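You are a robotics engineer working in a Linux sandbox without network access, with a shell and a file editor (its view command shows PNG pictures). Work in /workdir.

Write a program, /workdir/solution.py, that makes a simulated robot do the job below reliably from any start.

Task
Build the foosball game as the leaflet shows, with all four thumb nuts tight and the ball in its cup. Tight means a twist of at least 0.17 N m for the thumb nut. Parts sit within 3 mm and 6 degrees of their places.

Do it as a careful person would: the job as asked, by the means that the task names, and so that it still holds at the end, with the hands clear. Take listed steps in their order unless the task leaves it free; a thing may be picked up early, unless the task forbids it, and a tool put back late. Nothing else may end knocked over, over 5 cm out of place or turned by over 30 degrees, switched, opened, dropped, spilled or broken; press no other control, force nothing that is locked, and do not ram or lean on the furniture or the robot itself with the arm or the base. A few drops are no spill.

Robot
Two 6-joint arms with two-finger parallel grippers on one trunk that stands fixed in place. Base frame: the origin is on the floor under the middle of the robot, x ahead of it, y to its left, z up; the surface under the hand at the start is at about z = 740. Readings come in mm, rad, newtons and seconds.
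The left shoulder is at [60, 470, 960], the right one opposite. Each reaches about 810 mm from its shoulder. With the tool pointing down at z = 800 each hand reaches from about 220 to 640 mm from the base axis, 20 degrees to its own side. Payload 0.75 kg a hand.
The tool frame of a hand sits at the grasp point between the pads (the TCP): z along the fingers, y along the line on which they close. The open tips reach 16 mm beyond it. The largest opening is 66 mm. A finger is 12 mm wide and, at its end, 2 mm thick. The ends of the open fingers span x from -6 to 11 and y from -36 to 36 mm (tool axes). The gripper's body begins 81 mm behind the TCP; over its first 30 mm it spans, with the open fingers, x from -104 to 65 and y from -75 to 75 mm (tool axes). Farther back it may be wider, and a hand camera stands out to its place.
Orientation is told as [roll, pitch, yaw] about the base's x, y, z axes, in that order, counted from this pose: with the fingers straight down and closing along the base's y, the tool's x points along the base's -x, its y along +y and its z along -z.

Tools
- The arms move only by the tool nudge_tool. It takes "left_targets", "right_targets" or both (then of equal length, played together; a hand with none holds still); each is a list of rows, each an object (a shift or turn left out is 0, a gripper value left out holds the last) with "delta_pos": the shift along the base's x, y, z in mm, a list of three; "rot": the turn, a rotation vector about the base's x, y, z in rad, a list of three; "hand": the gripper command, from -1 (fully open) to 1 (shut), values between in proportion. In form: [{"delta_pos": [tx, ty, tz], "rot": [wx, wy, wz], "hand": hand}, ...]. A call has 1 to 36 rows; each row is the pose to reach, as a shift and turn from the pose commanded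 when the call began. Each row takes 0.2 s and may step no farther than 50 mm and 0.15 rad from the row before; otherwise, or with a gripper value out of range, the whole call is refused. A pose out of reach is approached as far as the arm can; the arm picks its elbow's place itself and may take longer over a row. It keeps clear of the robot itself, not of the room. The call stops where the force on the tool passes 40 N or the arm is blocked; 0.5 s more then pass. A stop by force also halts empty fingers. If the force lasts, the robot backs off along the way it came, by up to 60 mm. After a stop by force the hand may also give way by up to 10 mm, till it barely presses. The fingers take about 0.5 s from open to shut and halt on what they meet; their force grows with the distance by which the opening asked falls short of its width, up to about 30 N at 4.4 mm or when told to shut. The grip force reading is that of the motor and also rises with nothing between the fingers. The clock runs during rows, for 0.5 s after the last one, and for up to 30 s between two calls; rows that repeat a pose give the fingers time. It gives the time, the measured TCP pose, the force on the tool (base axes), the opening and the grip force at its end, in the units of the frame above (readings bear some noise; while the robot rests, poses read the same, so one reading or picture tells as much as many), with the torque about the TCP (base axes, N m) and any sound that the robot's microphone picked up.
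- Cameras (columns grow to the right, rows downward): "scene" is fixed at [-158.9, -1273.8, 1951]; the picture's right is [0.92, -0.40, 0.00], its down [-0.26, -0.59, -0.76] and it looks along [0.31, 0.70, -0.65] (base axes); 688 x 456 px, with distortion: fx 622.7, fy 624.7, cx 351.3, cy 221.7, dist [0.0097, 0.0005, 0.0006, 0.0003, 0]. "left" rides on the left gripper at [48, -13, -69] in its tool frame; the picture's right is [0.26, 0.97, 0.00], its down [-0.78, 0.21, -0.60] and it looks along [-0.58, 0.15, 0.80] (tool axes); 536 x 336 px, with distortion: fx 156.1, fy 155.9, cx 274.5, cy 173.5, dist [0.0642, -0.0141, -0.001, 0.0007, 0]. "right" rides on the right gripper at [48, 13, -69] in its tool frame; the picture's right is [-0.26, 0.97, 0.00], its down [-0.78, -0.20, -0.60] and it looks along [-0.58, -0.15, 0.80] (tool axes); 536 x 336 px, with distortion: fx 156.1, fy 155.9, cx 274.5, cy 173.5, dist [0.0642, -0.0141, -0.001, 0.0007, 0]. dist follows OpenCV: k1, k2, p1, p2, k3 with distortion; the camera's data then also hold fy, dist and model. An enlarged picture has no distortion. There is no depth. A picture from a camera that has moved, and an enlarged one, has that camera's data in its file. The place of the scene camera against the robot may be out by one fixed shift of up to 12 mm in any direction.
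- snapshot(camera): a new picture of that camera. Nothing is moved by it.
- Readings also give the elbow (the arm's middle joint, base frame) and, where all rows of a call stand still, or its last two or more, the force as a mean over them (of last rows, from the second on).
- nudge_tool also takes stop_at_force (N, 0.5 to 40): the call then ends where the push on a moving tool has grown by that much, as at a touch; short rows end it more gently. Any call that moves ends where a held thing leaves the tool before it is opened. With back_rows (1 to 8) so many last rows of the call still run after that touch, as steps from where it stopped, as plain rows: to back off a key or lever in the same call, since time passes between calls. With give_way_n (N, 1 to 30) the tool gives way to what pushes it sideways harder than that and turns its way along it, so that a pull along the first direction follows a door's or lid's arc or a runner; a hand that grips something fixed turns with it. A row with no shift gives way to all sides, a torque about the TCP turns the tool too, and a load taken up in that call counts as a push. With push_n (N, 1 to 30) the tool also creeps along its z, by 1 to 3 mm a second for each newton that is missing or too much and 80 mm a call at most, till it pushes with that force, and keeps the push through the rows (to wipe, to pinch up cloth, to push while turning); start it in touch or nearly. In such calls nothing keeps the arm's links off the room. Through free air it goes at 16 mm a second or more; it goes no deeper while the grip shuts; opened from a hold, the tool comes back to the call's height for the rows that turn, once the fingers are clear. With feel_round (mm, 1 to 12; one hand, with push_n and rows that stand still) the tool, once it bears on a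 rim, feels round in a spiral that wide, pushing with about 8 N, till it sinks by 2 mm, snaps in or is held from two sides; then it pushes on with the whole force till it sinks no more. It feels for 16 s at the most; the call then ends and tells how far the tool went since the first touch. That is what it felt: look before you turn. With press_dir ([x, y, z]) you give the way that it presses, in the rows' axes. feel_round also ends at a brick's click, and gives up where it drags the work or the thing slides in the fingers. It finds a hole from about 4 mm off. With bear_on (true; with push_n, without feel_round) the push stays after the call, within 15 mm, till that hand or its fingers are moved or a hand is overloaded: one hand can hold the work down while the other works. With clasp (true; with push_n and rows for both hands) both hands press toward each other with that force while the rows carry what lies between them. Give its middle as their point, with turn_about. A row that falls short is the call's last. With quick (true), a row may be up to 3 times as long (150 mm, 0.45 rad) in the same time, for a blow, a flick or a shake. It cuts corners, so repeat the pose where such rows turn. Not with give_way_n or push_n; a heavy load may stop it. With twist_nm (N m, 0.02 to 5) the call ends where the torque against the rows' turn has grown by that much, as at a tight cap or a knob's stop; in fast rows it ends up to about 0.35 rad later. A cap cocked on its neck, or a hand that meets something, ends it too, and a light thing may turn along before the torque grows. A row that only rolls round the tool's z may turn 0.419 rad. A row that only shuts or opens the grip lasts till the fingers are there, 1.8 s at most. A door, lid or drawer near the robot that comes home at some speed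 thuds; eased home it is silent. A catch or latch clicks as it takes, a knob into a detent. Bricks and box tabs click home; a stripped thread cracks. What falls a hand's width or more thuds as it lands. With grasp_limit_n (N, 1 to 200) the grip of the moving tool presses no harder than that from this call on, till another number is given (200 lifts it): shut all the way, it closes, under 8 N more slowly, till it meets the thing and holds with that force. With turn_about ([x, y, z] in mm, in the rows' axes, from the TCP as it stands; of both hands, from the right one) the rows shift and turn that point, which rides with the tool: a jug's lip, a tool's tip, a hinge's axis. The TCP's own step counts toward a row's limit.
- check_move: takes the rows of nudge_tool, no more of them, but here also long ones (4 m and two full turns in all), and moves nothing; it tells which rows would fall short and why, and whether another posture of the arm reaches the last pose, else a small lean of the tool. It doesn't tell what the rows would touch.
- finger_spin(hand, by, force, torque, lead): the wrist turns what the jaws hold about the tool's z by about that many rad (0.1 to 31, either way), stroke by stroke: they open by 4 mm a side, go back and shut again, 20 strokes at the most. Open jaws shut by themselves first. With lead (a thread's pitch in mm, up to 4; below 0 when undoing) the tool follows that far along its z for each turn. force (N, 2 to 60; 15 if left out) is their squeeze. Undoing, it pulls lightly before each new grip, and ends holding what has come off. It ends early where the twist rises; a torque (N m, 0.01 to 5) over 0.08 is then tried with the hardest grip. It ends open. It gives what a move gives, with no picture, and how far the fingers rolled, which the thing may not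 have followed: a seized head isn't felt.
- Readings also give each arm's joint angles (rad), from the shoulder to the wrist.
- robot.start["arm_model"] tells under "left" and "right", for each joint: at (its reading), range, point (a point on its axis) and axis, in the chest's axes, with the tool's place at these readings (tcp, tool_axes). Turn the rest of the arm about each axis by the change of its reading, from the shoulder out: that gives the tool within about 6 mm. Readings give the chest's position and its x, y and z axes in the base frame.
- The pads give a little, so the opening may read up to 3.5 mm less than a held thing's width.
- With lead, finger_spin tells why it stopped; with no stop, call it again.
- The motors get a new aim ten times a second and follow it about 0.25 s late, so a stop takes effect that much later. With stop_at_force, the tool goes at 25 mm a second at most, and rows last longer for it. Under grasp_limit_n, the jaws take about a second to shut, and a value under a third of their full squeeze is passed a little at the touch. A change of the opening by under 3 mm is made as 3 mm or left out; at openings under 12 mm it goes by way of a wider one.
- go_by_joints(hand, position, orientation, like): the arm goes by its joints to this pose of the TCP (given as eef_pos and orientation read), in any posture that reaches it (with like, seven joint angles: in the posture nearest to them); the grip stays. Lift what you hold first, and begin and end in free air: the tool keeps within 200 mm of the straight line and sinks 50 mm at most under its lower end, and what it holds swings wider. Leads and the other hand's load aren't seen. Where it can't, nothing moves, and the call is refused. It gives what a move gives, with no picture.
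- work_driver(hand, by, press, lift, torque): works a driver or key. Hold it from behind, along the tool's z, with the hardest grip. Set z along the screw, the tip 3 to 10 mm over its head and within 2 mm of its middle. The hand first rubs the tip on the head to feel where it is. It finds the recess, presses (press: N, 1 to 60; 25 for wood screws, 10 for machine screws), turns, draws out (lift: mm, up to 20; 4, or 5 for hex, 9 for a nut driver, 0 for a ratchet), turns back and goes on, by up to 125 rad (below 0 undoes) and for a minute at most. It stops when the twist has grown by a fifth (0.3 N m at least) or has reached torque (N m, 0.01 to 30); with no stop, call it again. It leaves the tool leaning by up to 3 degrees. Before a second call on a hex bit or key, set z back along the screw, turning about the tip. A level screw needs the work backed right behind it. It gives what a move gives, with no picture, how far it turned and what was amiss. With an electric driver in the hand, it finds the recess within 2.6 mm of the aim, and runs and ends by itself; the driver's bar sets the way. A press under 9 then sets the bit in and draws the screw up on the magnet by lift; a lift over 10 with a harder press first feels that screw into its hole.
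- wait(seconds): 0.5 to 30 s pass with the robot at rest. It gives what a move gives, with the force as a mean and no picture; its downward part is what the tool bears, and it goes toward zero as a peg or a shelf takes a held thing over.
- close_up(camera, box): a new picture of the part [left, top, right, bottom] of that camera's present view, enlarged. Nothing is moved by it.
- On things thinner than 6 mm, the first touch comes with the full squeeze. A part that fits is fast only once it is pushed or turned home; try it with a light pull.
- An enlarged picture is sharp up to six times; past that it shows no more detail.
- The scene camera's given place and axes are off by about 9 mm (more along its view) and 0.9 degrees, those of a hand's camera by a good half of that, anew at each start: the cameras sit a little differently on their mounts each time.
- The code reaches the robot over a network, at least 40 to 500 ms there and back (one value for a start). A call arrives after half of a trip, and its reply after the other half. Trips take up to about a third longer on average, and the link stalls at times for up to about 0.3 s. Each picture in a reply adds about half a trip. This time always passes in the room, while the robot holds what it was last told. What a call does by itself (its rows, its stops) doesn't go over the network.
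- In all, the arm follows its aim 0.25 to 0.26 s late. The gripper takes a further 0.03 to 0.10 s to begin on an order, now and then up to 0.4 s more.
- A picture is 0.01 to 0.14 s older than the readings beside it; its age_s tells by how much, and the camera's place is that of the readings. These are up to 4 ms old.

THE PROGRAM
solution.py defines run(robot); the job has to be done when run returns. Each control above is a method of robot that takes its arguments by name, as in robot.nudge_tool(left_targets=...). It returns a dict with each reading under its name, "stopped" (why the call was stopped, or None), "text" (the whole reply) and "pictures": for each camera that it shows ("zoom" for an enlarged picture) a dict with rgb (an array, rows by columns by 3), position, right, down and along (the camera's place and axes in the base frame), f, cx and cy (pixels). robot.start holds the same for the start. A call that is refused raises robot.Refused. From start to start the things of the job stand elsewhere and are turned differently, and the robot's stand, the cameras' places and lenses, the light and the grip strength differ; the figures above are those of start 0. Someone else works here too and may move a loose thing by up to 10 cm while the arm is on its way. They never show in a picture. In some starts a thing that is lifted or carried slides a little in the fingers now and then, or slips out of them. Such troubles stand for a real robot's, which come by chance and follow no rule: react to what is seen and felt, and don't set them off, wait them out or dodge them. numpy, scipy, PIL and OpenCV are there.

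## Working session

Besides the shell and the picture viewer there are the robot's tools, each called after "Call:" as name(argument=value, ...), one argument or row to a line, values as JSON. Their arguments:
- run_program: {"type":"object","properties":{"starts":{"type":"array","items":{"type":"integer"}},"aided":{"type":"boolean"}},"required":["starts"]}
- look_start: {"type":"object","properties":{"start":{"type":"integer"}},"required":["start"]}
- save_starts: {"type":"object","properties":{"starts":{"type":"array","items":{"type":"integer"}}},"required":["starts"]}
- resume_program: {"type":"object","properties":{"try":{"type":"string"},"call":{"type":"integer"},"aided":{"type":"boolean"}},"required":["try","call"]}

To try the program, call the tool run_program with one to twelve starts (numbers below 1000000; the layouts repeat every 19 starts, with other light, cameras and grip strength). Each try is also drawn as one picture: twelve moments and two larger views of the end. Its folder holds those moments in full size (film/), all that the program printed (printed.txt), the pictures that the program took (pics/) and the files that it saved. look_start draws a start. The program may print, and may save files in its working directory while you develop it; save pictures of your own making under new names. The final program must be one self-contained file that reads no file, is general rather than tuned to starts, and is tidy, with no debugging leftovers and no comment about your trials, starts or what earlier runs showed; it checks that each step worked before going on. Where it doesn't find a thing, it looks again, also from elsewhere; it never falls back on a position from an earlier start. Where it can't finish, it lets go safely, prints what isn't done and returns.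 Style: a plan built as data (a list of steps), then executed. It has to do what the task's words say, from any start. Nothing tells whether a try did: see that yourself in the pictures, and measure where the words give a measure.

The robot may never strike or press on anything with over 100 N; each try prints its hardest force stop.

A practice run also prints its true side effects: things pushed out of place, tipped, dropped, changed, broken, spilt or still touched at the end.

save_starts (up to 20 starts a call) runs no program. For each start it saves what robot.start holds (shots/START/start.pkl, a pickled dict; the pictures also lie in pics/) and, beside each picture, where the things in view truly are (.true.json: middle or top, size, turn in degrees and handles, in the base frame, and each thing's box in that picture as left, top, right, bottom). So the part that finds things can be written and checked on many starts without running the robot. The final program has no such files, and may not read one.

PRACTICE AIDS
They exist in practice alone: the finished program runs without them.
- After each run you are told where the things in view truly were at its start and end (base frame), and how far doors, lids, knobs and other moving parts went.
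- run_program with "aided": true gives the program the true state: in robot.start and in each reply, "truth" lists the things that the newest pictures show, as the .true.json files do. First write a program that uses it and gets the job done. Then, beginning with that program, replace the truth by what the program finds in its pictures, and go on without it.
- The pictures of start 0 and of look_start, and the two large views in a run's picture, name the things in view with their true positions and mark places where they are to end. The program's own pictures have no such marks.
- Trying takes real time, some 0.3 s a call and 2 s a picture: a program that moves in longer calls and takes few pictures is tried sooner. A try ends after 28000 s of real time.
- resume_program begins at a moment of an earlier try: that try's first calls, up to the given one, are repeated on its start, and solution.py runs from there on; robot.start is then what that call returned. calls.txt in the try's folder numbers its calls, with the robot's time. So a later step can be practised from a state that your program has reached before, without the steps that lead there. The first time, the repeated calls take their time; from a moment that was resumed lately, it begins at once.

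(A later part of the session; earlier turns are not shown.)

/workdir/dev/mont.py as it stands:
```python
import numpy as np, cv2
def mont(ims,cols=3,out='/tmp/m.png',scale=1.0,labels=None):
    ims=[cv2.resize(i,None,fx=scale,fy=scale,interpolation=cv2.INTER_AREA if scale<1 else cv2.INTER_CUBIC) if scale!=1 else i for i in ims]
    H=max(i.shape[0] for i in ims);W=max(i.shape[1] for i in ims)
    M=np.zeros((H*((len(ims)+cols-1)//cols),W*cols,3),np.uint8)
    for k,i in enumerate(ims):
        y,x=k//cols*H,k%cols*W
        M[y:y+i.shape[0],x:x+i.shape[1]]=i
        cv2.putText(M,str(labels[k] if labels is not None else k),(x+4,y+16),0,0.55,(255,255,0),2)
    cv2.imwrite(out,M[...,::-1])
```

View /tmp/m.png

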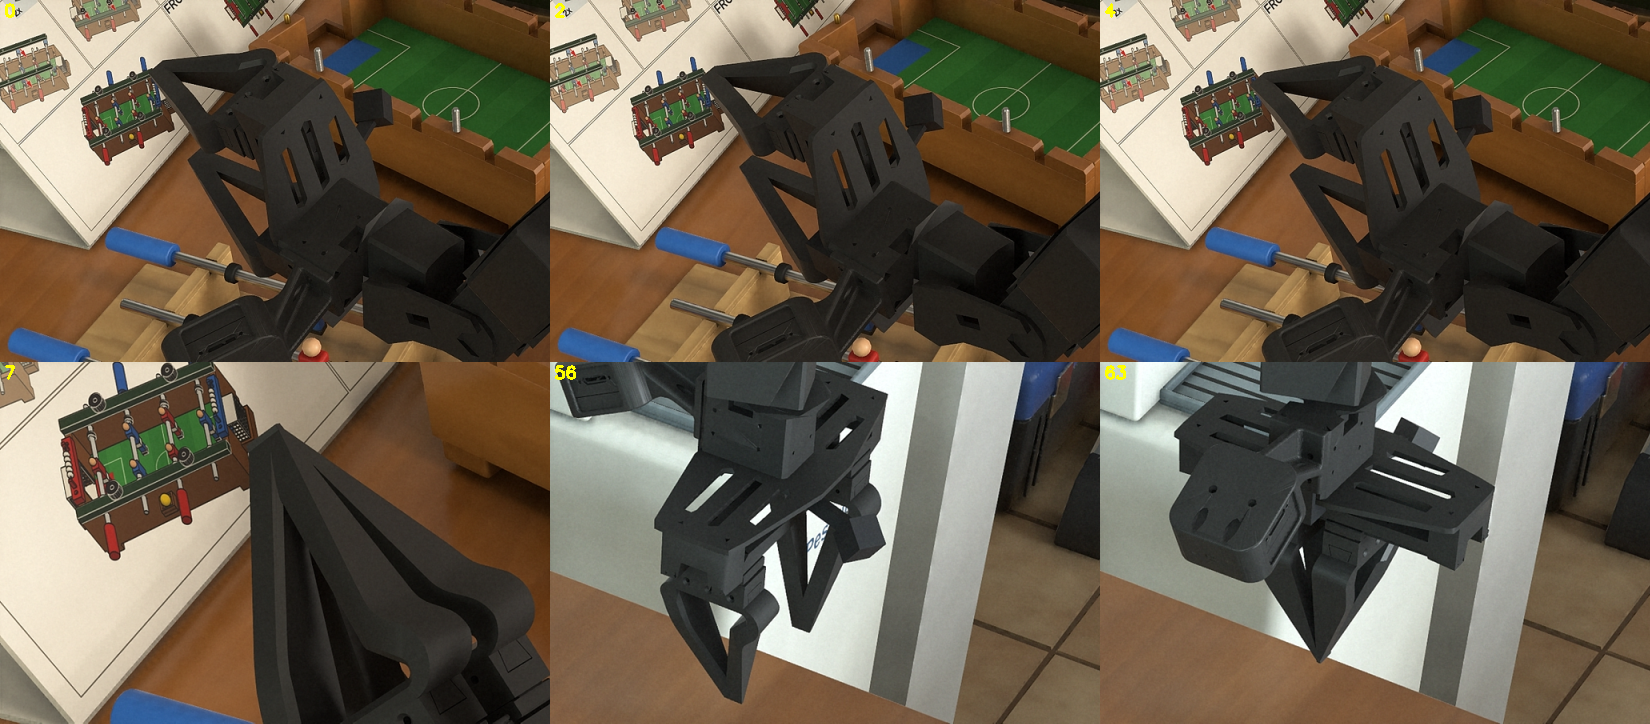

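View /tmp/m2.png

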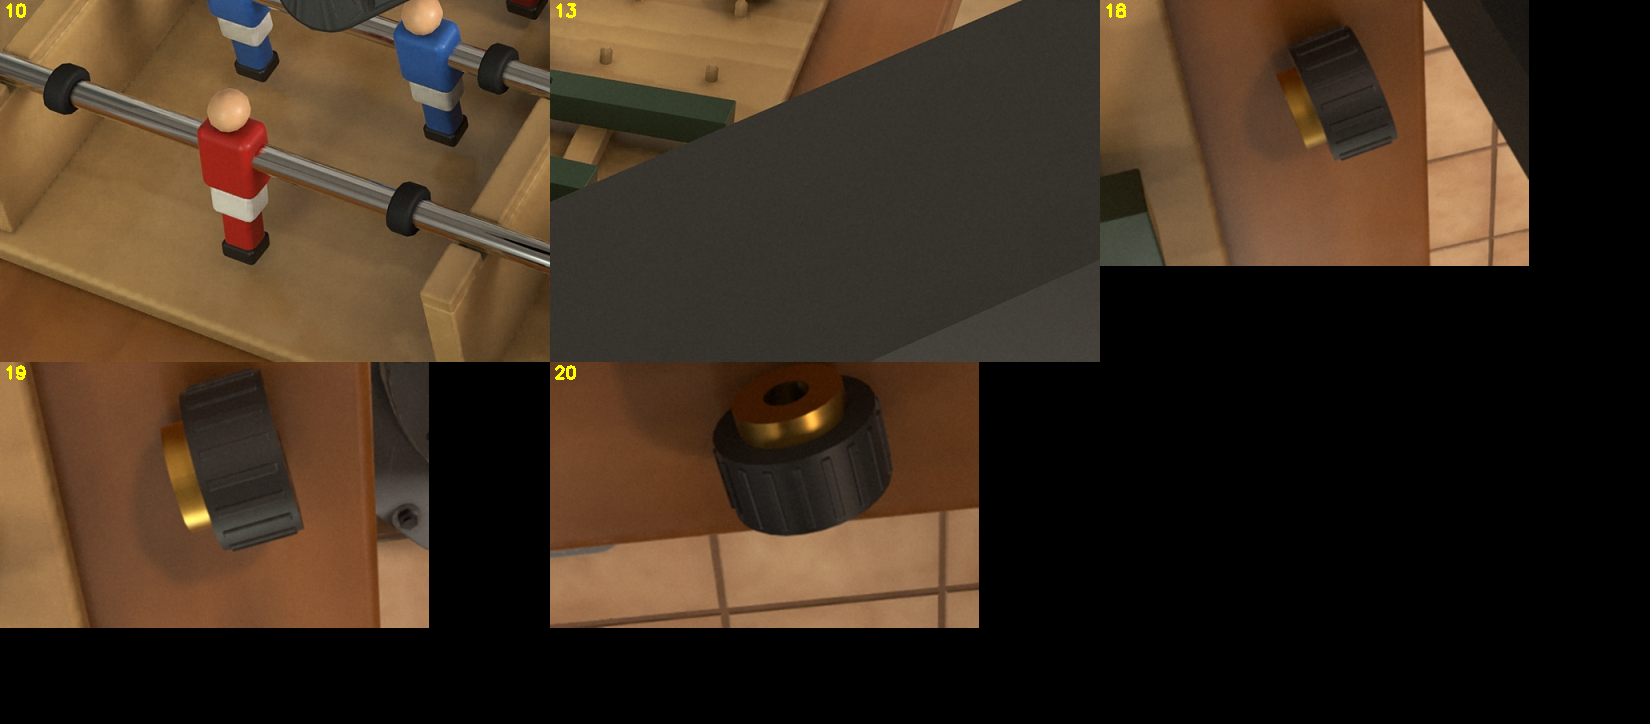

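```bash
cd /workdir; mkdir -p src; cat > src/a_geometry.py <<'EOF'
"""Builds the table-top foosball game of the leaflet.

Every part is known as a small 3D model. The hand cameras fit these models to
the edges in their pictures, which tells where things lie and where the hands
truly are. The job is a list of steps (PLAN); each is planned from what is seen,
carried out and checked. Lengths are in mm, poses are 4 x 4 matrices.
"""
import itertools
import math

import cv2
import numpy as np
from scipy.ndimage import maximum_filter1d
from scipy.optimize import least_squares
from scipy.spatial import ConvexHull
from scipy.spatial.transform import Rotation

# ---------------------------------------------------------------- poses

EX, EY, EZ = np.eye(3)
DOWN = np.diag([-1.0, 1.0, -1.0])
DEG = math.pi / 180


def unit(v):
    v = np.asarray(v, float)
    return v / np.maximum(np.linalg.norm(v, axis=-1, keepdims=True), 1e-12)


def norm(v):
    return float(np.linalg.norm(v))


def wrap(angle):
    return (angle + math.pi) % (2 * math.pi) - math.pi


def turn(vector):
    """The rotation matrix of a rotation vector."""
    return cv2.Rodrigues(np.asarray(vector, float))[0]


def turn_vector(matrix):
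    return Rotation.from_matrix(matrix[:3, :3]).as_rotvec()


def swing(a, b):
    """The shortest rotation that takes direction a to direction b."""
    axis = np.cross(a, b)
    if norm(axis) < 1e-9 and np.dot(a, b) < 0:
        return turn(math.pi * unit(np.cross(a, [0.3, 0.5, 0.8])))
    return turn(unit(axis) * math.atan2(norm(axis), np.dot(a, b)))


def pose(position=(0, 0, 0), rotation=None):
    result = np.eye(4)
    result[:3, 3] = position
    if rotation is not None:
        result[:3, :3] = rotation
    return result


def flat_pose(x, y, z, yaw=0.0):
    return pose((x, y, z), turn(EZ * yaw))


def inverse(p):
    return pose(-p[:3, :3].T @ p[:3, 3], p[:3, :3].T)


def apply(p, points):
    return np.asarray(points, float) @ p[:3, :3].T + p[:3, 3]


def shifted(p, shift):
    return pose(p[:3, 3] + shift, p[:3, :3])


def moved(p, twist):
    """The pose turned about its own origin by twist[:3] and shifted by twist[3:]."""
    return pose(p[:3, 3] + twist[3:], turn(twist[:3]) @ p[:3, :3])


def difference(a, b):
    """The twist that moves pose b to pose a."""
    return np.r_[turn_vector(a[:3, :3] @ b[:3, :3].T), a[:3, 3] - b[:3, 3]]


def between(a, b, share):
    return moved(a, difference(b, a) * share)


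def yaw_of(p):
    return math.atan2(p[1, 0] - p[0, 1], p[0, 0] + p[1, 1])


def spread(turns, shifts, axes=None, about=(0, 0, 0)):
    """The covariance of a twist: standard turns (degrees) and shifts along given axes.

    The turns are about the point that lies at the offset `about` from the pose's origin.
    """
    axes = np.eye(3) if axes is None else axes[:3, :3]
    w = (axes * np.broadcast_to(turns, 3) * DEG).T
    v = (axes * np.broadcast_to(shifts, 3)).T
    modes = np.block([[w, np.cross(about, w)], [np.zeros((3, 3)), v]])
    return modes.T @ modes

EOF
cat > src/b_solids.py <<'EOF'

# ---------------------------------------------------------------- solids

COLOURS = {
    "table": (145, 92, 54), "wood": (165, 104, 54), "board": (160, 125, 72), "pitch": (42, 112, 50),
    "red": (185, 34, 34), "blue": (52, 96, 190), "white": (225, 226, 220), "black": (42, 42, 43),
    "rail": (42, 62, 46), "steel": (150, 148, 145), "brass": (150, 108, 30), "yellow": (225, 190, 36),
    "skin": (225, 180, 140), "hole": (16, 15, 14), "finger": (54, 54, 55), "net": (165, 155, 140)}
MATERIAL = {name: index for index, name in enumerate(COLOURS)}
FACES = 26
SAMPLE_STEP = 1.5
CORNER, SIDE, RING, LINE = range(4)


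class Solid:
    """A convex piece: its planes, and samples of the edges that a picture may show of it.

    An edge sample is a row: point, tangent, two normals, radius of the rounding, kind, number.
    """

    def __init__(self, material, corners, normals, edges):
        self.material = MATERIAL[material]
        self.corners = np.asarray(corners, float)
        normals = np.resize(normals, (FACES, 3))
        self.planes = np.c_[normals, (self.corners @ normals.T).max(0)]
        self.centre = (self.corners.min(0) + self.corners.max(0)) / 2
        self.radius = np.linalg.norm(self.corners - self.centre, axis=1).max()
        self.edges = np.vstack(edges)


def edge_rows(points, tangent, first, second, radius, kind):
    count = len(points)
    vectors = [np.broadcast_to(v, (count, 3)) for v in (tangent, first, second)]
    return np.column_stack([points, *vectors, np.full(count, radius), np.full(count, kind),
                            np.arange(count) - count // 2])


def straight_edge(a, b, first, second, radius, kind):
    a, b = np.asarray(a, float), np.asarray(b, float)
    length = norm(b - a)
    count = int((length - 2 * radius * (kind == CORNER)) / SAMPLE_STEP)
    along = (np.arange(max(count, 0)) - (count - 1) / 2) * SAMPLE_STEP
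    return edge_rows((a + b) / 2 + along[:, None] * unit(b - a), unit(b - a), first, second, radius, kind)


def around(radius):
    angles = np.linspace(0, 2 * math.pi, max(12, 4 * int(math.pi * radius / SAMPLE_STEP / 2)), endpoint=False)
    return np.cos(angles)[:, None], np.sin(angles)[:, None]


def hull(material, corners, rounding=0.0):
    corners = np.asarray(corners, float)
    shell = ConvexHull(corners)
    normals = shell.equations[:, :3]
    edges = []
    for face, neighbours in enumerate(shell.neighbors):
        for other in neighbours:
            if other > face and normals[face] @ normals[other] < 0.999:
                a, b = corners[np.intersect1d(shell.simplices[face], shell.simplices[other])]
                edges.append(straight_edge(a, b, normals[face], normals[other], rounding, CORNER))
    return Solid(material, corners, np.unique(normals.round(6), axis=0), edges)


def box(material, xs, ys, zs, rounding=0.0):
    return hull(material, list(itertools.product(xs, ys, zs)), rounding)


def cylinder(material, a, b, radius, rounding=0.0, rims=True):
    a, b = np.asarray(a, float), np.asarray(b, float)
    axis = unit(b - a)
    u, v = swing(EZ, axis).T[:2]
    angles = np.linspace(0, 2 * math.pi, FACES - 2, endpoint=False)[:, None]
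    ring = np.cos(angles) * u + np.sin(angles) * v
    edges = [straight_edge(a + rounding * axis, b - rounding * axis, side * axis, axis, radius, SIDE)
             for side in (-1, 1)]
    cos, sin = around(radius)
    out = cos * u + sin * v
    for end, normal in ((a, -axis), (b, axis)) if rims else ():
        edges.append(edge_rows(end + radius * out, np.cross(axis, out), out, normal, rounding, CORNER))
    return Solid(material, np.vstack([a + radius * ring, b + radius * ring]), np.vstack([ring, axis, -axis]), edges)


def sphere(material, centre, radius):
    out = unit([p for p in itertools.product((-1, 0, 1), repeat=3) if any(p)])
    cos, sin = around(radius)
    rim = edge_rows(np.tile(centre, (len(cos), 1)), EZ, cos * EX + sin * EY, EZ, radius, RING)
    return Solid(material, np.asarray(centre) + radius * out, out, [rim])


def painted_line(points, width):
    return np.vstack([straight_edge(a, b, EZ, EZ, width, LINE) for a, b in zip(points, points[1:])])


def painted_circle(centre, radius, width):
    cos, sin = around(radius)
    return edge_rows(centre + radius * (cos * EX + sin * EY), cos * EY - sin * EX, EZ, EZ, width, LINE)


class Shape:
    """A rigid thing made of solids."""

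    def __init__(self, solids, lines=()):
        self.planes = np.array([s.planes for s in solids])
        self.centres = np.array([s.centre for s in solids])
        self.radii = np.array([s.radius for s in solids])
        self.materials = np.array([s.material for s in solids])
        self.corners = np.vstack([s.corners for s in solids])
        self.edges = np.vstack([s.edges for s in solids] + list(lines))
        self.low, self.high = self.corners.min(0), self.corners.max(0)
        self.reach = np.linalg.norm(self.corners, axis=1).max()

    def cast(self, origin, rays):
        """For unit rays from an origin: the distance, material and normal of the first hit."""
        offsets = self.centres - origin
        along = rays @ offsets.T
        ray, solid = np.nonzero((offsets ** 2).sum(1) - along ** 2 < self.radii ** 2)
        room = (self.planes[..., 3] - self.planes[..., :3] @ origin)[solid]
        slope = np.einsum("nfk,nk->nf", self.planes[solid, :, :3], rays[ray])
        meet = room / np.where(np.abs(slope) < 1e-9, 1e-9, slope)
        entries = np.where(slope <= -1e-9, meet, -np.inf)
        face, enter = entries.argmax(1), entries.max(1)
        hit = np.nonzero((enter < np.where(slope > -1e-9, meet, np.inf).min(1)) & (enter > 0))[0]
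        hit = hit[np.argsort(-enter[hit])]
        distance, material, normal = np.full(len(rays), np.inf), np.zeros(len(rays), int), np.zeros((len(rays), 3))
        distance[ray[hit]] = enter[hit]
        material[ray[hit]] = self.materials[solid[hit]]
        normal[ray[hit]] = self.planes[solid[hit], face[hit], :3]
        return distance, material, normal

    def clearance(self, points, limit):
        """How far each point lies outside the shape, up to a limit."""
        result = np.full(len(points), float(limit))
        near = np.nonzero(((points > self.low - limit) & (points < self.high + limit)).all(1))[0]
        squares = ((points[near, None] - self.centres) ** 2).sum(2)
        point, solid = np.nonzero(squares < (self.radii + limit) ** 2)
        planes = self.planes[solid]
        outside = np.einsum("nfk,nk->nf", planes[..., :3], points[near[point]]) - planes[..., 3]
        np.minimum.at(result, near[point], outside.max(1))
        return result


def cast(bodies, origin, rays):
    """First hits of rays among (shape, pose) pairs; what misses them all counts as table."""
    distance, material = np.full(len(rays), np.inf), np.full(len(rays), MATERIAL["table"])
    normal, owner = np.tile(EZ, (len(rays), 1)), np.full(len(rays), -1)
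    for index, (shape, place) in enumerate(bodies):
        offset = place[:3, 3] - origin
        near = np.nonzero(offset @ offset - (rays @ offset) ** 2 < shape.reach ** 2)[0]
        if len(near):
            d, m, n = shape.cast(-offset @ place[:3, :3], rays[near] @ place[:3, :3])
            closer = d < distance[near]
            near = near[closer]
            distance[near], material[near], owner[near] = d[closer], m[closer], index
            normal[near] = n[closer] @ place[:3, :3].T
    return distance, material, normal, owner

EOF
cat > src/d_vision.py <<'EOF'

# ---------------------------------------------------------------- pictures

def features(rgb):
    """Red against green, blue against green, and brightness, all as logarithms."""
    r, g, b = np.moveaxis(np.log(np.asarray(rgb, np.float32) + 10), -1, 0)
    return np.stack([r - g, b - g, (r + g + b) / 5], -1)


LOOKS = features(list(COLOURS.values()))


class View:
    """One picture, without distortion, and the pose of its camera (x right, y down, z along)."""

    def __init__(self, picture):
        rgb = np.asarray(picture["rgb"])
        self.f, self.centre = float(picture["f"]), np.array([picture["cx"], picture["cy"]], float)
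        self.size = np.array(rgb.shape[1::-1])
        if np.any(picture.get("dist", 0)):
            given = np.array([[self.f, 0, self.centre[0]], [0, picture.get("fy", self.f), self.centre[1]], [0, 0, 1]])
            wanted = np.array([[self.f, 0, self.centre[0]], [0, self.f, self.centre[1]], [0, 0, 1]])
            maps = cv2.initUndistortRectifyMap(given, np.asarray(picture["dist"], float), None, wanted,
                                               tuple(self.size), cv2.CV_32FC1)
            rgb = cv2.remap(rgb, *maps, cv2.INTER_LINEAR, borderMode=cv2.BORDER_REPLICATE)
        self.rgb = rgb
        self.image = features(cv2.GaussianBlur(rgb.astype(np.float32), (0, 0), 0.7))
        axes = np.array([picture["right"], picture["down"], picture["along"]], float).T
        self.pose = pose(picture["position"], Rotation.from_matrix(axes).as_matrix())
        self.fingers = []

    @property
    def eye(self):
        return self.pose[:3, 3]

    def project(self, points):
        local = (np.asarray(points, float) - self.eye) @ self.pose[:3, :3]
        depth = local[..., 2]
        return local[..., :2] / np.maximum(depth, 1.0)[..., None] * self.f + self.centre, depth

    def rays(self, pixels):
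        flat = (np.asarray(pixels, float) - self.centre) / self.f
        return unit(np.concatenate([flat, np.ones(flat.shape[:-1] + (1,))], -1) @ self.pose[:3, :3].T)

    def on_level(self, pixels, height):
        rays = self.rays(pixels)
        return self.eye + rays * ((height - self.eye[2]) / np.minimum(rays[..., 2:], -0.02))

    def shows(self, pixels, margin=2):
        return ((pixels > margin) & (pixels < self.size - 1 - margin)).all(-1)

    def sample(self, pixels):
        pixels = np.asarray(pixels, np.float32)
        return cv2.remap(self.image, pixels[..., 0], pixels[..., 1], cv2.INTER_LINEAR, borderMode=cv2.BORDER_REPLICATE)

    def blockers(self):
        return [(shape, self.pose @ place) for shape, place in self.fingers]


class Outline:
    """The edge points of a shape that a view should show, and how each should look."""

    def __init__(self, view, shape, place, others=(), most=500):
        self.view = view
        rows = shape.edges
        eye = apply(inverse(place), view.eye)
        point, tangent, first, second = rows[:, 0:3], rows[:, 3:6].copy(), rows[:, 6:9], rows[:, 9:12]
        radius, kind, number = rows[:, 12:13], rows[:, 13], rows[:, 14].astype(int)
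        sight = eye - point
        facing_first, facing_second = (sight * first).sum(1) > 0, (sight * second).sum(1) > 0
        across = unit(np.cross(tangent, sight))

        middle = unit(first + second)
        outward = across * np.sign((across * middle).sum(1, keepdims=True))
        outward = np.where((facing_first & facing_second)[:, None], middle, outward)
        inset = (first + second) / (1 + (first * second).sum(1, keepdims=True) + 1e-6)
        seen = np.where((kind == CORNER)[:, None], point + radius * (outward - inset), point)

        curved = (kind == SIDE) | (kind == RING)
        toward = unit(sight - (kind == SIDE)[:, None] * tangent * (sight * tangent).sum(1, keepdims=True))
        u = unit(np.cross(toward, [0.36, 0.48, 0.8]))
        outward = np.where((kind == RING)[:, None], first[:, :1] * u + first[:, 1:2] * np.cross(toward, u),
                           np.cross(first, toward))
        sine = np.clip(radius / np.maximum((sight * toward).sum(1, keepdims=True), 1e-6), 0, 1)
        seen = np.where(curved[:, None], point + radius * (outward * np.sqrt(1 - sine ** 2) + toward * sine), seen)
        tangent[kind == RING] = np.cross(toward, outward)[kind == RING]
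        sharp = np.where(curved[:, None], seen, point)

        pixel, depth = view.project(apply(place, seen))
        step = view.project(apply(place, seen + tangent * SAMPLE_STEP))[0] - pixel
        length = np.linalg.norm(step, axis=1)
        keep = (curved | facing_first | facing_second) & (depth > 20) & view.shows(pixel) & (length > 0.08)
        spacing = max(3.0, length[keep].sum() / (2.5 * most))
        keep &= number % np.ceil(spacing / np.maximum(length, 0.08)).astype(int) == 0
        seen, sharp, pixel, depth, kind = seen[keep], apply(place, sharp[keep]), pixel[keep], depth[keep], kind[keep]
        normal = unit(step[keep]) @ np.array([[0.0, 1.0], [-1.0, 0.0]])
        width = radius[keep, 0] * view.f / depth

        count = len(seen)
        base = view.project(sharp)[0]
        aside = normal * np.where(curved[keep], 1.5 + 0.12 * width, 1.5)[:, None]
        rays = view.rays(np.vstack([base, base - aside, base + aside]))
        bodies = [(shape, place)] + list(others) + view.blockers()
        distance, material, facing, owner = (v.reshape((3, count) + v.shape[1:]) for v in cast(bodies, view.eye, rays))
        own = np.linalg.norm(sharp - view.eye, axis=1)
        slack = np.where(curved[keep], 0.8 + 0.6 * radius[keep, 0], 0.6)
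        hidden = ((owner[1:] != 0) & (distance[1:] < own - 4)).any(0)
        change = LOOKS[material[2]] - LOOKS[material[1]]
        contrast = np.linalg.norm(change, axis=1)
        crease = (facing[1] * facing[2]).sum(1) < 0.8
        stepped = np.abs(np.minimum(distance[1], 1e4) - np.minimum(distance[2], 1e4)) > 12
        keep = (distance[0] > own - slack) & ~hidden & ((contrast > 0.3) | crease | stepped | (kind == LINE))

        self.points, self.normal, self.width = seen[keep], normal[keep], width[keep]
        self.line, self.plain = kind[keep] == LINE, (contrast[keep] <= 0.3) & (kind[keep] != LINE)
        change = np.where(self.line[:, None], LOOKS[MATERIAL["white"]] - LOOKS[MATERIAL["pitch"]], change[keep])
        contrast = np.maximum(np.linalg.norm(change, axis=1), 1e-6)
        self.direction = change / contrast[:, None]
        self.expected = np.select([self.plain, self.line], [0.12, np.clip(self.width / 5, 0.1, 0.5)], 0.45 * contrast)
        self.weight = np.where(self.plain, 0.35, 1.0)

    def __len__(self):
        return len(self.points)

    def profiles(self, place, radius):
        """How much the picture looks like each edge, at whole pixels along its normal."""
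        pixel = self.view.project(apply(place, self.points))[0]
        gap = np.where(self.line, np.maximum(1.8, self.width), 1.2)[:, None, None]
        centres = pixel[:, None] + np.arange(-radius, radius + 1)[:, None] * self.normal[:, None]
        along = (self.normal @ np.array([[0.0, -1.2], [1.2, 0.0]]))[:, None]
        before, here, after = (
            (self.view.sample(centres + side * gap * self.normal[:, None] + along)
             + self.view.sample(centres + side * gap * self.normal[:, None] - along)) / 2 for side in (-1, 0, 1))
        change = np.where(self.line[:, None, None], here - (before + after) / 2, after - before)
        response = np.einsum("nsk,nk->ns", change, self.direction)
        response[self.plain] = np.linalg.norm(change[self.plain], axis=2) - 0.02
        return np.maximum(response / self.expected[:, None], 0) * self.view.shows(centres, 1)

    def slopes(self, place):
        """How far each point moves along its normal, in pixels, for each part of a twist."""
        view = self.view
        world = apply(place, self.points)
        pixel, depth = view.project(world)
        back = -(self.normal * (pixel - view.centre)).sum(1, keepdims=True)
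        gradient = np.hstack([self.normal * view.f, back]) @ view.pose[:3, :3].T / depth[:, None]
        return np.hstack([np.cross(world - place[:3, 3], gradient), gradient])

    def matches(self, place, radius):
        """The offset of the best edge near each point, and its strength from 0 to 1."""
        profile = self.profiles(place, radius + 1)
        inner = profile[:, 1:-1]
        peak = (inner >= profile[:, :-2]) & (inner > profile[:, 2:])
        nearness = np.exp(-0.5 * (np.arange(-radius, radius + 1) / (0.8 * radius)) ** 2)
        best = (np.tanh(inner) * peak * nearness).argmax(1)
        rows = np.arange(len(best))
        low, top, high = (profile[rows, best + k] for k in range(3))
        fine = np.clip((high - low) / np.maximum(2 * (2 * top - low - high), 1e-6), -0.5, 0.5)
        return best - radius + fine, np.clip(1.6 * top - 0.3, 0, 1) * peak[rows, best]


class Fit:
    """A fitted pose; `share` of its `count` expected edge points were found."""

    def __init__(self, place, share=0.0, count=0.0, information=None):
        self.pose, self.share, self.count = place, share, count
        self.information = np.zeros((6, 6)) if information is None else information


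def search(outlines, place, root, offset):
    """The best node of a grid over the doubt that is left, and the doubt that remains after it."""
    slopes = np.vstack([o.slopes(place) for o in outlines]) @ root
    values, vectors = np.linalg.eigh(slopes.T @ slopes / len(slopes))
    sizes = np.sqrt(np.maximum(values, 1e-9))
    step = 1.5
    while np.prod(2 * np.floor(2.2 * sizes / step + 0.3) + 1) > 4000:
        step *= 1.15
    halves = np.floor(2.2 * sizes / step + 0.3)
    nodes = np.stack(np.meshgrid(*[np.arange(-h, h + 1) * step / s for h, s in zip(halves, sizes)]), -1).reshape(-1, 6)
    nodes = nodes[(nodes ** 2).sum(1) < 9] @ vectors.T
    radius = int(min(3 * norm(sizes) + step + 2, 110))
    profiles = np.vstack([np.minimum(o.profiles(place, radius), 1) * o.weight[:, None] for o in outlines])
    profiles = maximum_filter1d(profiles, 2 * int(step * 0.6) + 1, axis=1)
    profiles = cv2.blur(profiles.astype(np.float32), (2 * int(step * 0.5) + 1, 1))
    index = np.clip(np.rint(nodes @ slopes.T).astype(int) + radius, 0, 2 * radius)
    score = profiles[np.arange(len(slopes)), index].mean(1) - 0.006 * ((nodes + offset) ** 2).sum(1)
    return root @ nodes[score.argmax()], root @ vectors * np.minimum(1, 0.7 * step / sizes), norm(np.minimum(sizes, step))


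def fit(views, shape, start, doubt, others=(), most=450):
    """Fits a shape to the edges in the views, from a start pose whose twist has the covariance `doubt`."""
    doubt = doubt + spread(0.01, 0.01)
    prior, first_root = np.linalg.inv(doubt), np.linalg.cholesky(doubt)
    place, root = start, first_root

    def look(points):
        found = (Outline(view, shape, place, others, points) for view in views)
        return [o for o in found if len(o) >= 4]

    for _ in range(4):
        outlines = look(min(most, 220))
        if not outlines:
            return Fit(start)
        twist, root, left = search(outlines, place, root, np.linalg.solve(first_root, difference(place, start)))
        place = moved(place, twist)
        if left < 4.5:
            break
    for stage, (radius, scale) in enumerate(((5, 2.0), (4, 1.2), (3, 0.8), (3, 0.6))):
        if stage % 2 == 0:
            outlines = look(most)
            if not outlines:
                return Fit(start)
        offset, strength = np.hstack([o.matches(place, radius) for o in outlines])
        slopes = np.vstack([o.slopes(place) for o in outlines])
        trust = np.hstack([o.weight for o in outlines])
        gain = min(1.0, 40 / max((trust * strength).sum(), 1)) / 0.5 ** 2
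        twist, away = np.zeros(6), difference(place, start)
        for _ in range(4):
            weight = gain * trust * strength / (1 + ((offset - slopes @ twist) / scale) ** 2)
            information = slopes.T @ (slopes * weight[:, None])
            twist = np.linalg.solve(information + prior, slopes.T @ (weight * offset) - prior @ away)
        place = moved(place, twist)
    found = strength * np.exp(-0.5 * ((offset - slopes @ twist) / 1.3) ** 2)
    return Fit(place, float(found @ trust / trust.sum()), float(trust.sum()), information)

EOF
cat > dev/load.py <<'EOF'
"""loads the sources into one namespace"""
import glob
def load(ns, upto='z'):
    for f in sorted(glob.glob('/workdir/src/*.py')):
        if f.split('/')[-1][0] <= upto:
            exec(compile(open(f).read(), f, 'exec'), ns)
EOF
cat > dev/dims.py <<'EOF'
"""parametric models and multi-view fit of their dimensions"""
import sys,pickle; sys.path.insert(0,'/workdir/dev')
from load import load; load(globals(),'d')
from mont import mont
def draw(view,bodies,others=(),scale=1,match=True):
    im=cv2.resize(view.rgb,None,fx=scale,fy=scale,interpolation=cv2.INTER_CUBIC) if scale!=1 else view.rgb.copy()
    im=np.ascontiguousarray(im)
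    for k,(s,p) in enumerate(bodies):
        o=Outline(view,s,p,list(others)+[b for j,b in enumerate(bodies) if j!=k],900)
        if len(o)<1: continue
        px=view.project(apply(p,o.points))[0]
        off,st=o.matches(p,3)
        for u,d,q in zip((px+0.5)*scale-0.5,off,st):
            c=(0,255,255) if q>0.4 and abs(d)<1.3 else (255,0,255)
            cv2.circle(im,(int(round(u[0]*16)),int(round(u[1]*16))),10,c,-1,cv2.LINE_AA,4)
    return im
def bundle(make,par,items,free,rounds=((5,2),(4,1),(3,.7),(3,.5)),fixpose=None,others=lambda it:()):
    """items: [view,pose] each with its own pose; refines par[free] and the poses"""
    for radius,scale in rounds:
        shape=make(par); K=len(free)
        alts=[]
        for k in free:
            q=dict(par); q[k]+=0.2; alts.append(make(q))
        rows=[]
        for it in items:
            v,p=it[:2]
            o=Outline(v,shape,p,others(it),900)
            if len(o)<10: rows.append(None); continue
            off,st=o.matches(p,radius); px=v.project(apply(p,o.points))[0]
            J=np.zeros((len(o),K))
            from scipy.spatial import cKDTree
            for k,a in enumerate(alts):
                b=Outline(v,a,p,others(it),900); qx=v.project(apply(p,b.points))[0]
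                d,i=cKDTree(np.c_[b.points,np.abs(b.normal)*6]).query(np.c_[o.points,np.abs(o.normal)*6])
                J[:,k]=np.where(d<0.45,((qx[i]-px)*o.normal).sum(1)/0.2,0)
            rows.append((J,o.slopes(p),off,st*o.weight))
        n=K+6*len(items); x=np.zeros(n)
        for _ in range(5):
            H=np.diag(np.r_[np.full(K,0.5),np.tile([1e2]*3+[1e-3]*3,len(items))]); g=np.zeros(n)
            for j,r in enumerate(rows):
                if r is None: continue
                idx=np.r_[:K,K+6*j:K+6*j+6]; A=np.hstack(r[:2]); w=r[3]/(1+((r[2]-A@x[idx])/scale)**2)
                H[np.ix_(idx,idx)]+=A.T@(A*w[:,None]); g[idx]+=A.T@(w*r[2])
            if fixpose is not None:
                for j in range(len(items)): H[K+6*j:K+6*j+6,K+6*j:K+6*j+6]+=fixpose
            x=np.linalg.solve(H,g)
        for k,name in enumerate(free): par[name]+=x[k]
        for j,it in enumerate(items): it[1]=moved(it[1],x[K+6*j:K+6*j+6])
    sd=np.sqrt(np.diag(np.linalg.inv(H)))[:K]
    print({k:'%.2f(%.2f)'%(par[k],s) for k,s in zip(free,sd)})
CAB=dict(sx=70,sy=79,st=103,sr=3,wt=81,px=141,py=43,pt=90.7,pr=2.5,pz=27.4,bx=83.9,by=46.7,qx=102.8,qy=29.1,ix=135,iy=73,ox=147,oy=85,kx=174,ky=33,kz=33,kw=4,kf=24,kb=18,gy=28.5,cx=13,cy=112,cz=63.5,cb=53,cw=3,s1=35,s2=105,sw=4.5,sz=71,bz=10,cr=23,ch=1.8,ex=135,rd=1.0)
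def cabinet(d):
    g=type('g',(),d); S=[box('pitch',(-g.ex,g.ex),(-g.iy,g.iy),(g.pz-4,g.pz)),box('wood',(-g.ix,g.ix),(-g.iy,g.iy),(g.bz,g.pz-4))]; lines=[]
    for s in (-1,1):
        ys=(s*g.iy,s*g.oy)
        S.append(box('wood',(-g.ox,g.ox),ys,(g.bz,g.sz),g.rd))
        cuts=[-g.ox,-g.s2-g.sw,-g.s2+g.sw,-g.s1-g.sw,-g.s1+g.sw,g.s1-g.sw,g.s1+g.sw,g.s2-g.sw,g.s2+g.sw,g.ox]
        for a,b in zip(cuts[::2],cuts[1::2]):
            S.append(hull('wood',[(x,y,z) for y in ys for x,z in ((a,g.sz-3),(b,g.sz-3),(a,g.wt-g.ch),(b,g.wt-g.ch),(a+g.ch,g.wt),(b-g.ch,g.wt))],0.5))
        S.append(box('red' if s<0 else 'blue',(s*g.qx,s*g.ex),(-g.qy,g.qy),(g.pz-1,g.pz+0.05)))
        S.append(box('wood',(s*g.ix,s*g.kx),(-g.ky,g.ky),(g.kb,g.kf),g.rd))
        S.append(box('wood',(s*(g.kx-g.kw),s*g.kx),(-g.ky,g.ky),(g.kf-2,g.kz),g.rd))
        lines.append(painted_line([(s*g.ex,g.by,g.pz),(s*g.bx,g.by,g.pz),(s*g.bx,-g.by,g.pz),(s*g.ex,-g.by,g.pz)],1.2))
        for t in (-1,1):
            S.append(box('wood',(s*g.ix,s*g.ox),(t*g.gy,t*(g.iy+3)),(g.bz,g.wt),g.rd))
            S.append(box('wood',(s*(g.ox-2),s*g.kx),(t*(g.ky-g.kw),t*g.ky),(g.kf-2,g.kz),g.rd))
            S.append(cylinder('steel',(s*g.sx,t*g.sy,g.wt-1),(s*g.sx,t*g.sy,g.st),g.sr,2.0))
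            S.append(cylinder('brass',(s*g.px,t*g.py,g.wt-1),(s*g.px,t*g.py,g.pt),g.pr,2.0))
        S.append(box('wood',(s*(g.cx-g.cw),s*g.cx),(-g.cy,-g.oy+1),(g.cb,g.cz),g.rd*0.6))
    S+=[box('wood',(-g.cx,g.cx),(-g.cy,-g.cy+g.cw),(g.cb,g.cz),g.rd*0.6),box('wood',(-g.cx,g.cx),(-g.oy-g.cw,-g.oy+1),(g.cb,g.cz),g.rd*0.6),box('wood',(-g.cx,g.cx),(-g.cy,-g.oy+1),(g.cb,g.cb+3),g.rd*0.6)]
    lines+=[painted_line([(0,-g.iy,g.pz),(0,g.iy,g.pz)],1.2),painted_circle(np.array([0,0,g.pz]),g.cr,1.2)]
    return Shape(S,lines)
FIN=dict(w0=6,w1=6,t0=2.5,tz=16,a0=0.2,a1=0.3,at=0.55)
def finger(d,grow=0):
    g=type('g',(),d); L=65
    return Shape([hull('finger',[(x,y,g.tz+grow) for x in (-g.w0-grow,g.w1+grow) for y in (-grow,g.t0+grow)]+[(x,y,g.tz-L) for x in (-g.w0-g.a0*L-grow,g.w1+g.a1*L+grow) for y in (-grow,g.t0+g.at*L+grow)])])
def tool_pose(r,h): return pose(r[h+'_eef_pos'],Rotation.from_euler('xyz',r[h+'_orientation']).as_matrix()@DOWN)
MIRROR=np.diag([1.,-1,1,1])
def view_of(l,fs=None):
    v=View(l['pic'])
    if l['camera']!='scene':
        h=l['camera']; v.tool=tool_pose(l['read'],h); v.opening=l['read'][h+'_opening']; v.hand=h
        c=inverse(v.pose)@v.tool; fs=fs or FS
        v.fingers=[(fs,c@m@pose((0,v.opening/2,0))) for m in (np.eye(4),MIRROR)]
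    return v
FS=finger(FIN,3)
EOF
cat > /tmp/a.py <<'EOF'
import sys,time; sys.path.insert(0,'/workdir/dev')
from dims import *
L=pickle.load(open('runs/005_start7/log.pkl','rb'))
sh=cabinet(CAB); P=flat_pose(433.5,-17,740,-90*DEG)
items=[];ims=[]
for i in [0]+list(range(10,45)):
    v=view_of(L[i]); t=time.time()
    if i==0: d=spread(0.3,(20,20,10))
    else: d=spread(3,4,about=v.eye-P[:3,3])
    f=fit([v],sh,P,d)
    e=difference(P@inverse(f.pose)@v.pose,v.pose)
    print(i,'%.2f %d %.2fs'%(f.share,f.count,time.time()-t),np.round(e[:3]/DEG,1),np.round(e[3:],1))
    items.append([v,f.pose,i,f.share])
    if i in(0,11,21,28,43,44): ims.append(draw(v,[(sh,f.pose)]))
mont(ims,3)
pickle.dump([(it[2],it[1],it[3]) for it in items],open('/tmp/cabposes.pkl','wb'))
EOF
python3 /tmp/a.py
```

```text
0 0.81 312 0.09s [-0.4  0.1 -0.5] [-14.5   4.4   2.1]
10 0.78 305 0.06s [ 2.9 -0.9  2.2] [ 1.1 -4.  -7.5]
11 0.79 295 0.07s [ 3.  -0.8  2.2] [ 0.5 -3.8 -7.7]
12 0.80 294 0.07s [ 3.  -1.   2.6] [ 1.4 -4.9 -8. ]
13 0.83 279 0.09s [ 3.1 -1.2  2.6] [ 0.1 -4.9 -8.3]
14 0.77 170 0.07s [ 2.7 -1.9  2.6] [  4.4  -0.5 -13.1]
15 0.79 173 0.09s [ 2.6 -1.7  2.5] [  4.9  -0.1 -13.1]
16 0.78 190 0.06s [ 2.8 -2.   2.7] [  2.3  -4.1 -11.4]
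17 0.77 191 0.09s [ 2.7 -1.8  2.4] [  3.2  -3.4 -11.9]
18 0.82 246 0.07s [ 3.  -1.4  2.5] [-2.8 -3.8 -7.5]
19 0.83 220 0.09s [ 3.  -1.3  2.5] [-2.4 -3.4 -7.8]
20 0.82 275 0.07s [ 3.1 -1.3  2.3] [-4.8 -0.5 -7.8]
21 0.83 270 0.10s [ 3.  -1.3  2.3] [-4.7 -0.4 -8.5]
22 0.78 273 0.07s [ 1.8 -0.   1.6] [ 2.2 -6.5 -7.5]
23 0.80 247 0.08s [ 2.  -0.   1.7] [ 2.2 -6.8 -7.6]
24 0.78 207 0.06s [ 3.1 -1.6  2.3] [  2.2   2.2 -12.3]
25 0.84 202 0.06s [ 3.  -1.6  2.3] [  2.3   2.4 -12.8]
26 0.61 211 0.09s [ 3.1 -0.8  1.5] [ 1.  -3.9 -7.4]
27 0.75 310 0.06s [-0.6  1.2 -2.1] [ 3.   1.1 -5.6]
28 0.75 310 0.09s [-0.8  1.7 -2.2] [ 4.9  1.3 -4.4]
29 0.78 296 0.07s [-0.8  1.5 -2.2] [ 4.5  1.  -4.3]
30 0.83 284 0.08s [-1.   1.6 -2.2] [ 4.9  1.6 -4.1]
31 0.78 175 0.07s [-0.3  0.6 -2.3] [ 6.7 -5.4 -5.5]
32 0.78 187 0.08s [-0.3  1.  -2.2] [ 7.6 -5.7 -4.8]
33 0.79 209 0.06s [-0.5  1.  -2.2] [ 6.5 -1.9 -5.1]
34 0.84 209 0.09s [-0.6  1.3 -2.2] [ 7.5 -1.9 -5. ]
35 0.83 262 0.07s [-1.   0.9 -2.2] [-0.   0.7 -4.9]
36 0.86 224 0.08s [-1.4  1.3 -2.2] [ 1.5  1.4 -4.5]
37 0.79 281 0.07s [-1.2  0.7 -2.3] [-1.9 -1.3 -5.2]
38 0.82 267 0.09s [-1.2  0.7 -2.3] [-2.  -1.4 -5.7]
39 0.77 274 0.07s [-0.3  2.4 -1.9] [ 6.2  2.2 -2.8]
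40 0.80 263 0.11s [-0.4  2.4 -2. ] [ 6.1  2.5 -2.9]
41 0.78 221 0.06s [-0.3  0.5 -2.2] [ 4.3 -7.7 -5. ]
42 0.84 212 0.06s [-0.3  0.5 -2.1] [ 4.3 -7.9 -5.4]
43 0.83 112 0.07s [-0.2  2.1 -2.1] [ 9.7 -6.3 -2.5]
44 0.58 216 0.08s [-1.   1.4 -2.1] [ 4.1  2.9 -6. ]
```

View /tmp/m.png

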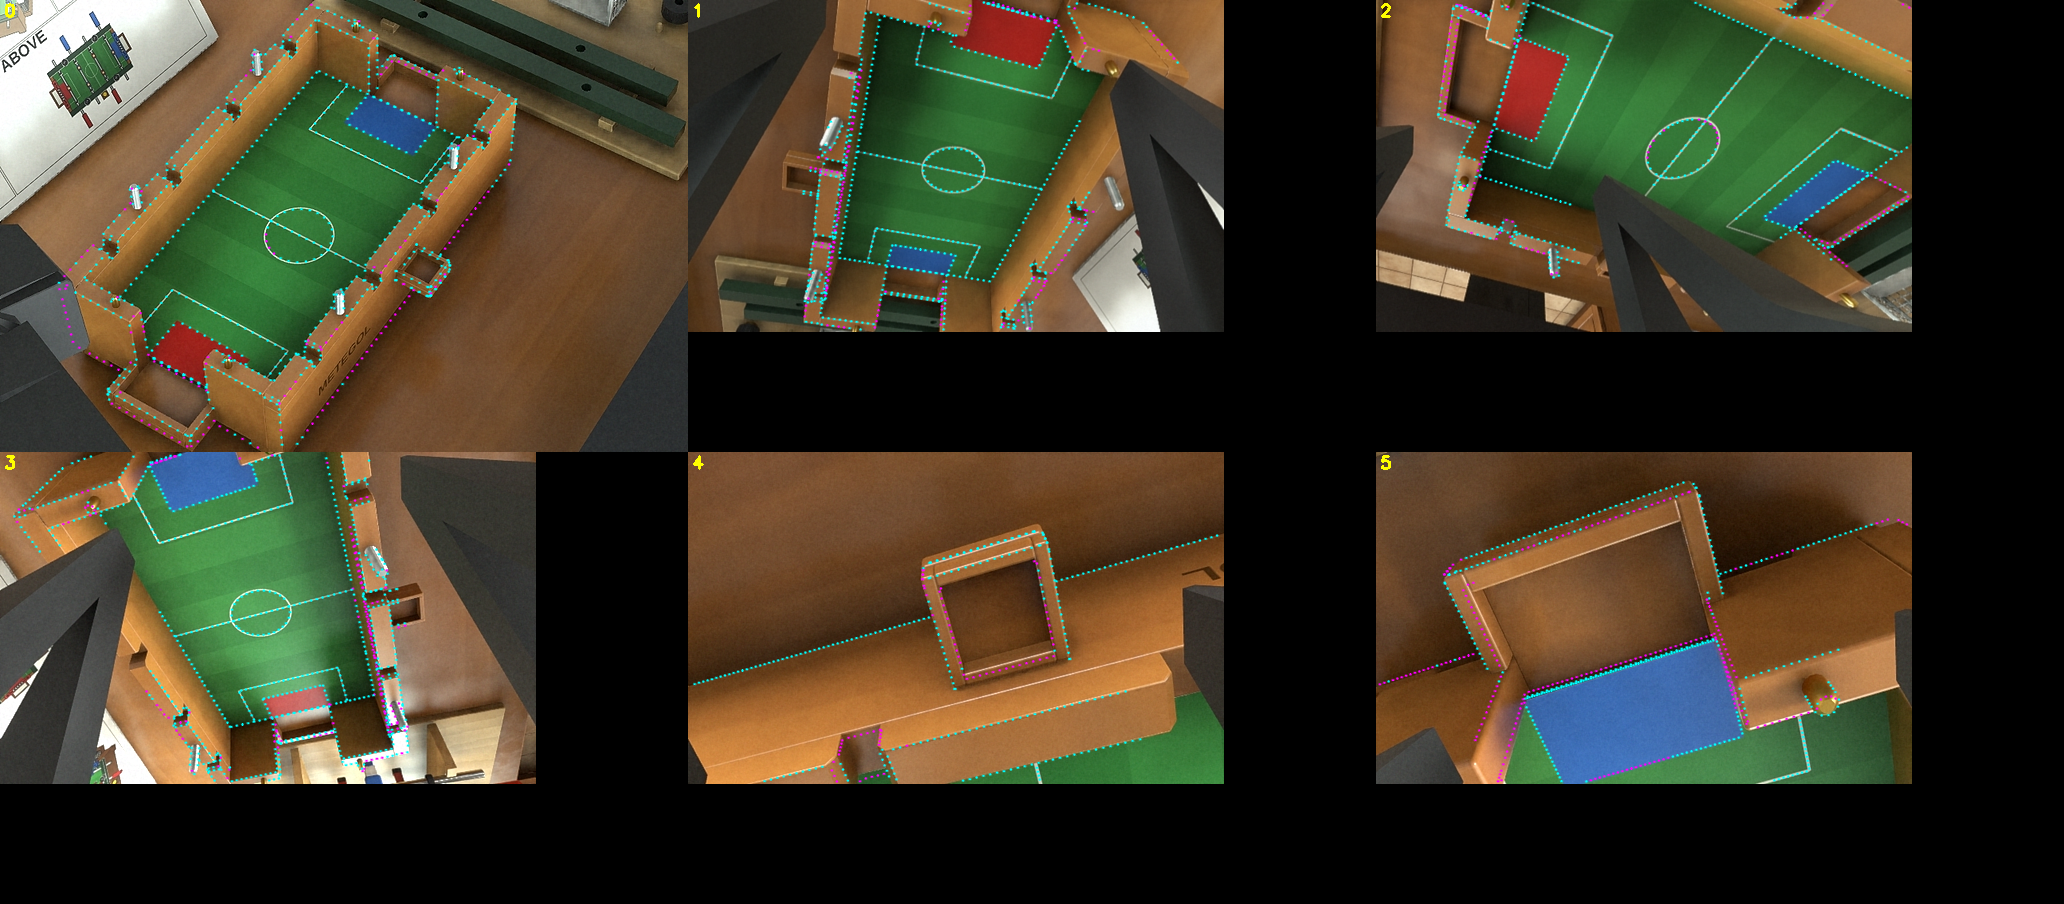

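```bash
cd /workdir; cat > /tmp/a.py <<'EOF'
import sys,time; sys.path.insert(0,'/workdir/dev')
from dims import *
import dims
L=pickle.load(open('runs/005_start7/log.pkl','rb'))
L1=pickle.load(open('runs/006_start1/log.pkl','rb'))
dims.FS=finger(dict(FIN,a0=0.1,a1=0.25,at=0.4),1.5)
items=[[view_of(L[i]),p] for i,p,s in pickle.load(open('/tmp/cabposes.pkl','rb')) if 'dist' not in L[i]['pic']]
par=dict(CAB)
free=[k for k in par if k not in('sx','wt','rd')]
for _ in range(2):
    bundle(cabinet,par,items,free)
pickle.dump((par,[it[1] for it in items]),open('/tmp/cabpar.pkl','wb'))
sh=cabinet(par)
mont([draw(items[i][0],[(sh,items[i][1])],scale=1.5) for i in (9,-1,-2,7)],2)
EOF
time python3 /tmp/a.py
```

```text
{'sy': '79.05(0.09)', 'st': '101.86(0.13)', 'sr': '3.23(0.03)', 'px': '140.92(0.15)', 'py': '43.19(0.09)', 'pt': '90.00(0.18)', 'pr': '2.57(0.06)', 'pz': '27.17(0.07)', 'bx': '83.68(0.07)', 'by': '46.65(0.05)', 'qx': '102.42(0.09)', 'qy': '29.41(0.05)', 'ix': '134.71(0.11)', 'iy': '72.75(0.06)', 'ox': '147.10(0.12)', 'oy': '85.09(0.08)', 'kx': '174.65(0.14)', 'ky': '33.37(0.07)', 'kz': '32.73(0.12)', 'kw': '6.10(0.08)', 'kf': '20.91(0.50)', 'kb': '23.06(0.19)', 'gy': '27.67(0.05)', 'cx': '13.28(0.06)', 'cy': '111.88(0.13)', 'cz': '62.80(0.17)', 'cb': '52.09(0.25)', 'cw': '3.43(0.09)', 's1': '35.19(0.06)', 's2': '105.04(0.10)', 'sw': '4.34(0.05)', 'sz': '69.69(0.15)', 'bz': '14.60(0.22)', 'cr': '23.87(0.04)', 'ch': '2.24(0.08)', 'ex': '135.30(0.10)'}
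{'sy': '79.04(0.08)', 'st': '101.84(0.13)', 'sr': '3.22(0.03)', 'px': '140.90(0.15)', 'py': '43.16(0.09)', 'pt': '89.93(0.18)', 'pr': '2.57(0.06)', 'pz': '27.15(0.07)', 'bx': '83.67(0.06)', 'by': '46.65(0.05)', 'qx': '102.45(0.08)', 'qy': '29.42(0.05)', 'ix': '134.66(0.11)', 'iy': '72.74(0.06)', 'ox': '147.02(0.12)', 'oy': '85.09(0.07)', 'kx': '174.49(0.14)', 'ky': '33.31(0.06)', 'kz': '32.66(0.12)', 'kw': '6.04(0.08)', 'kf': '17.39(0.27)', 'kb': '21.79(1.33)', 'gy': '27.69(0.05)', 'cx': '13.34(0.05)', 'cy': '111.71(0.13)', 'cz': '62.42(0.16)', 'cb': '52.22(0.23)', 'cw': '3.57(0.08)', 's1': '35.20(0.06)', 's2': '105.02(0.10)', 'sw': '4.34(0.05)', 'sz': '69.71(0.15)', 'bz': '14.71(0.21)', 'cr': '23.99(0.08)', 'ch': '2.24(0.08)', 'ex': '135.29(0.10)'}
real	2m39.893s
user	4m56.218s
sys	0m10.301s
```

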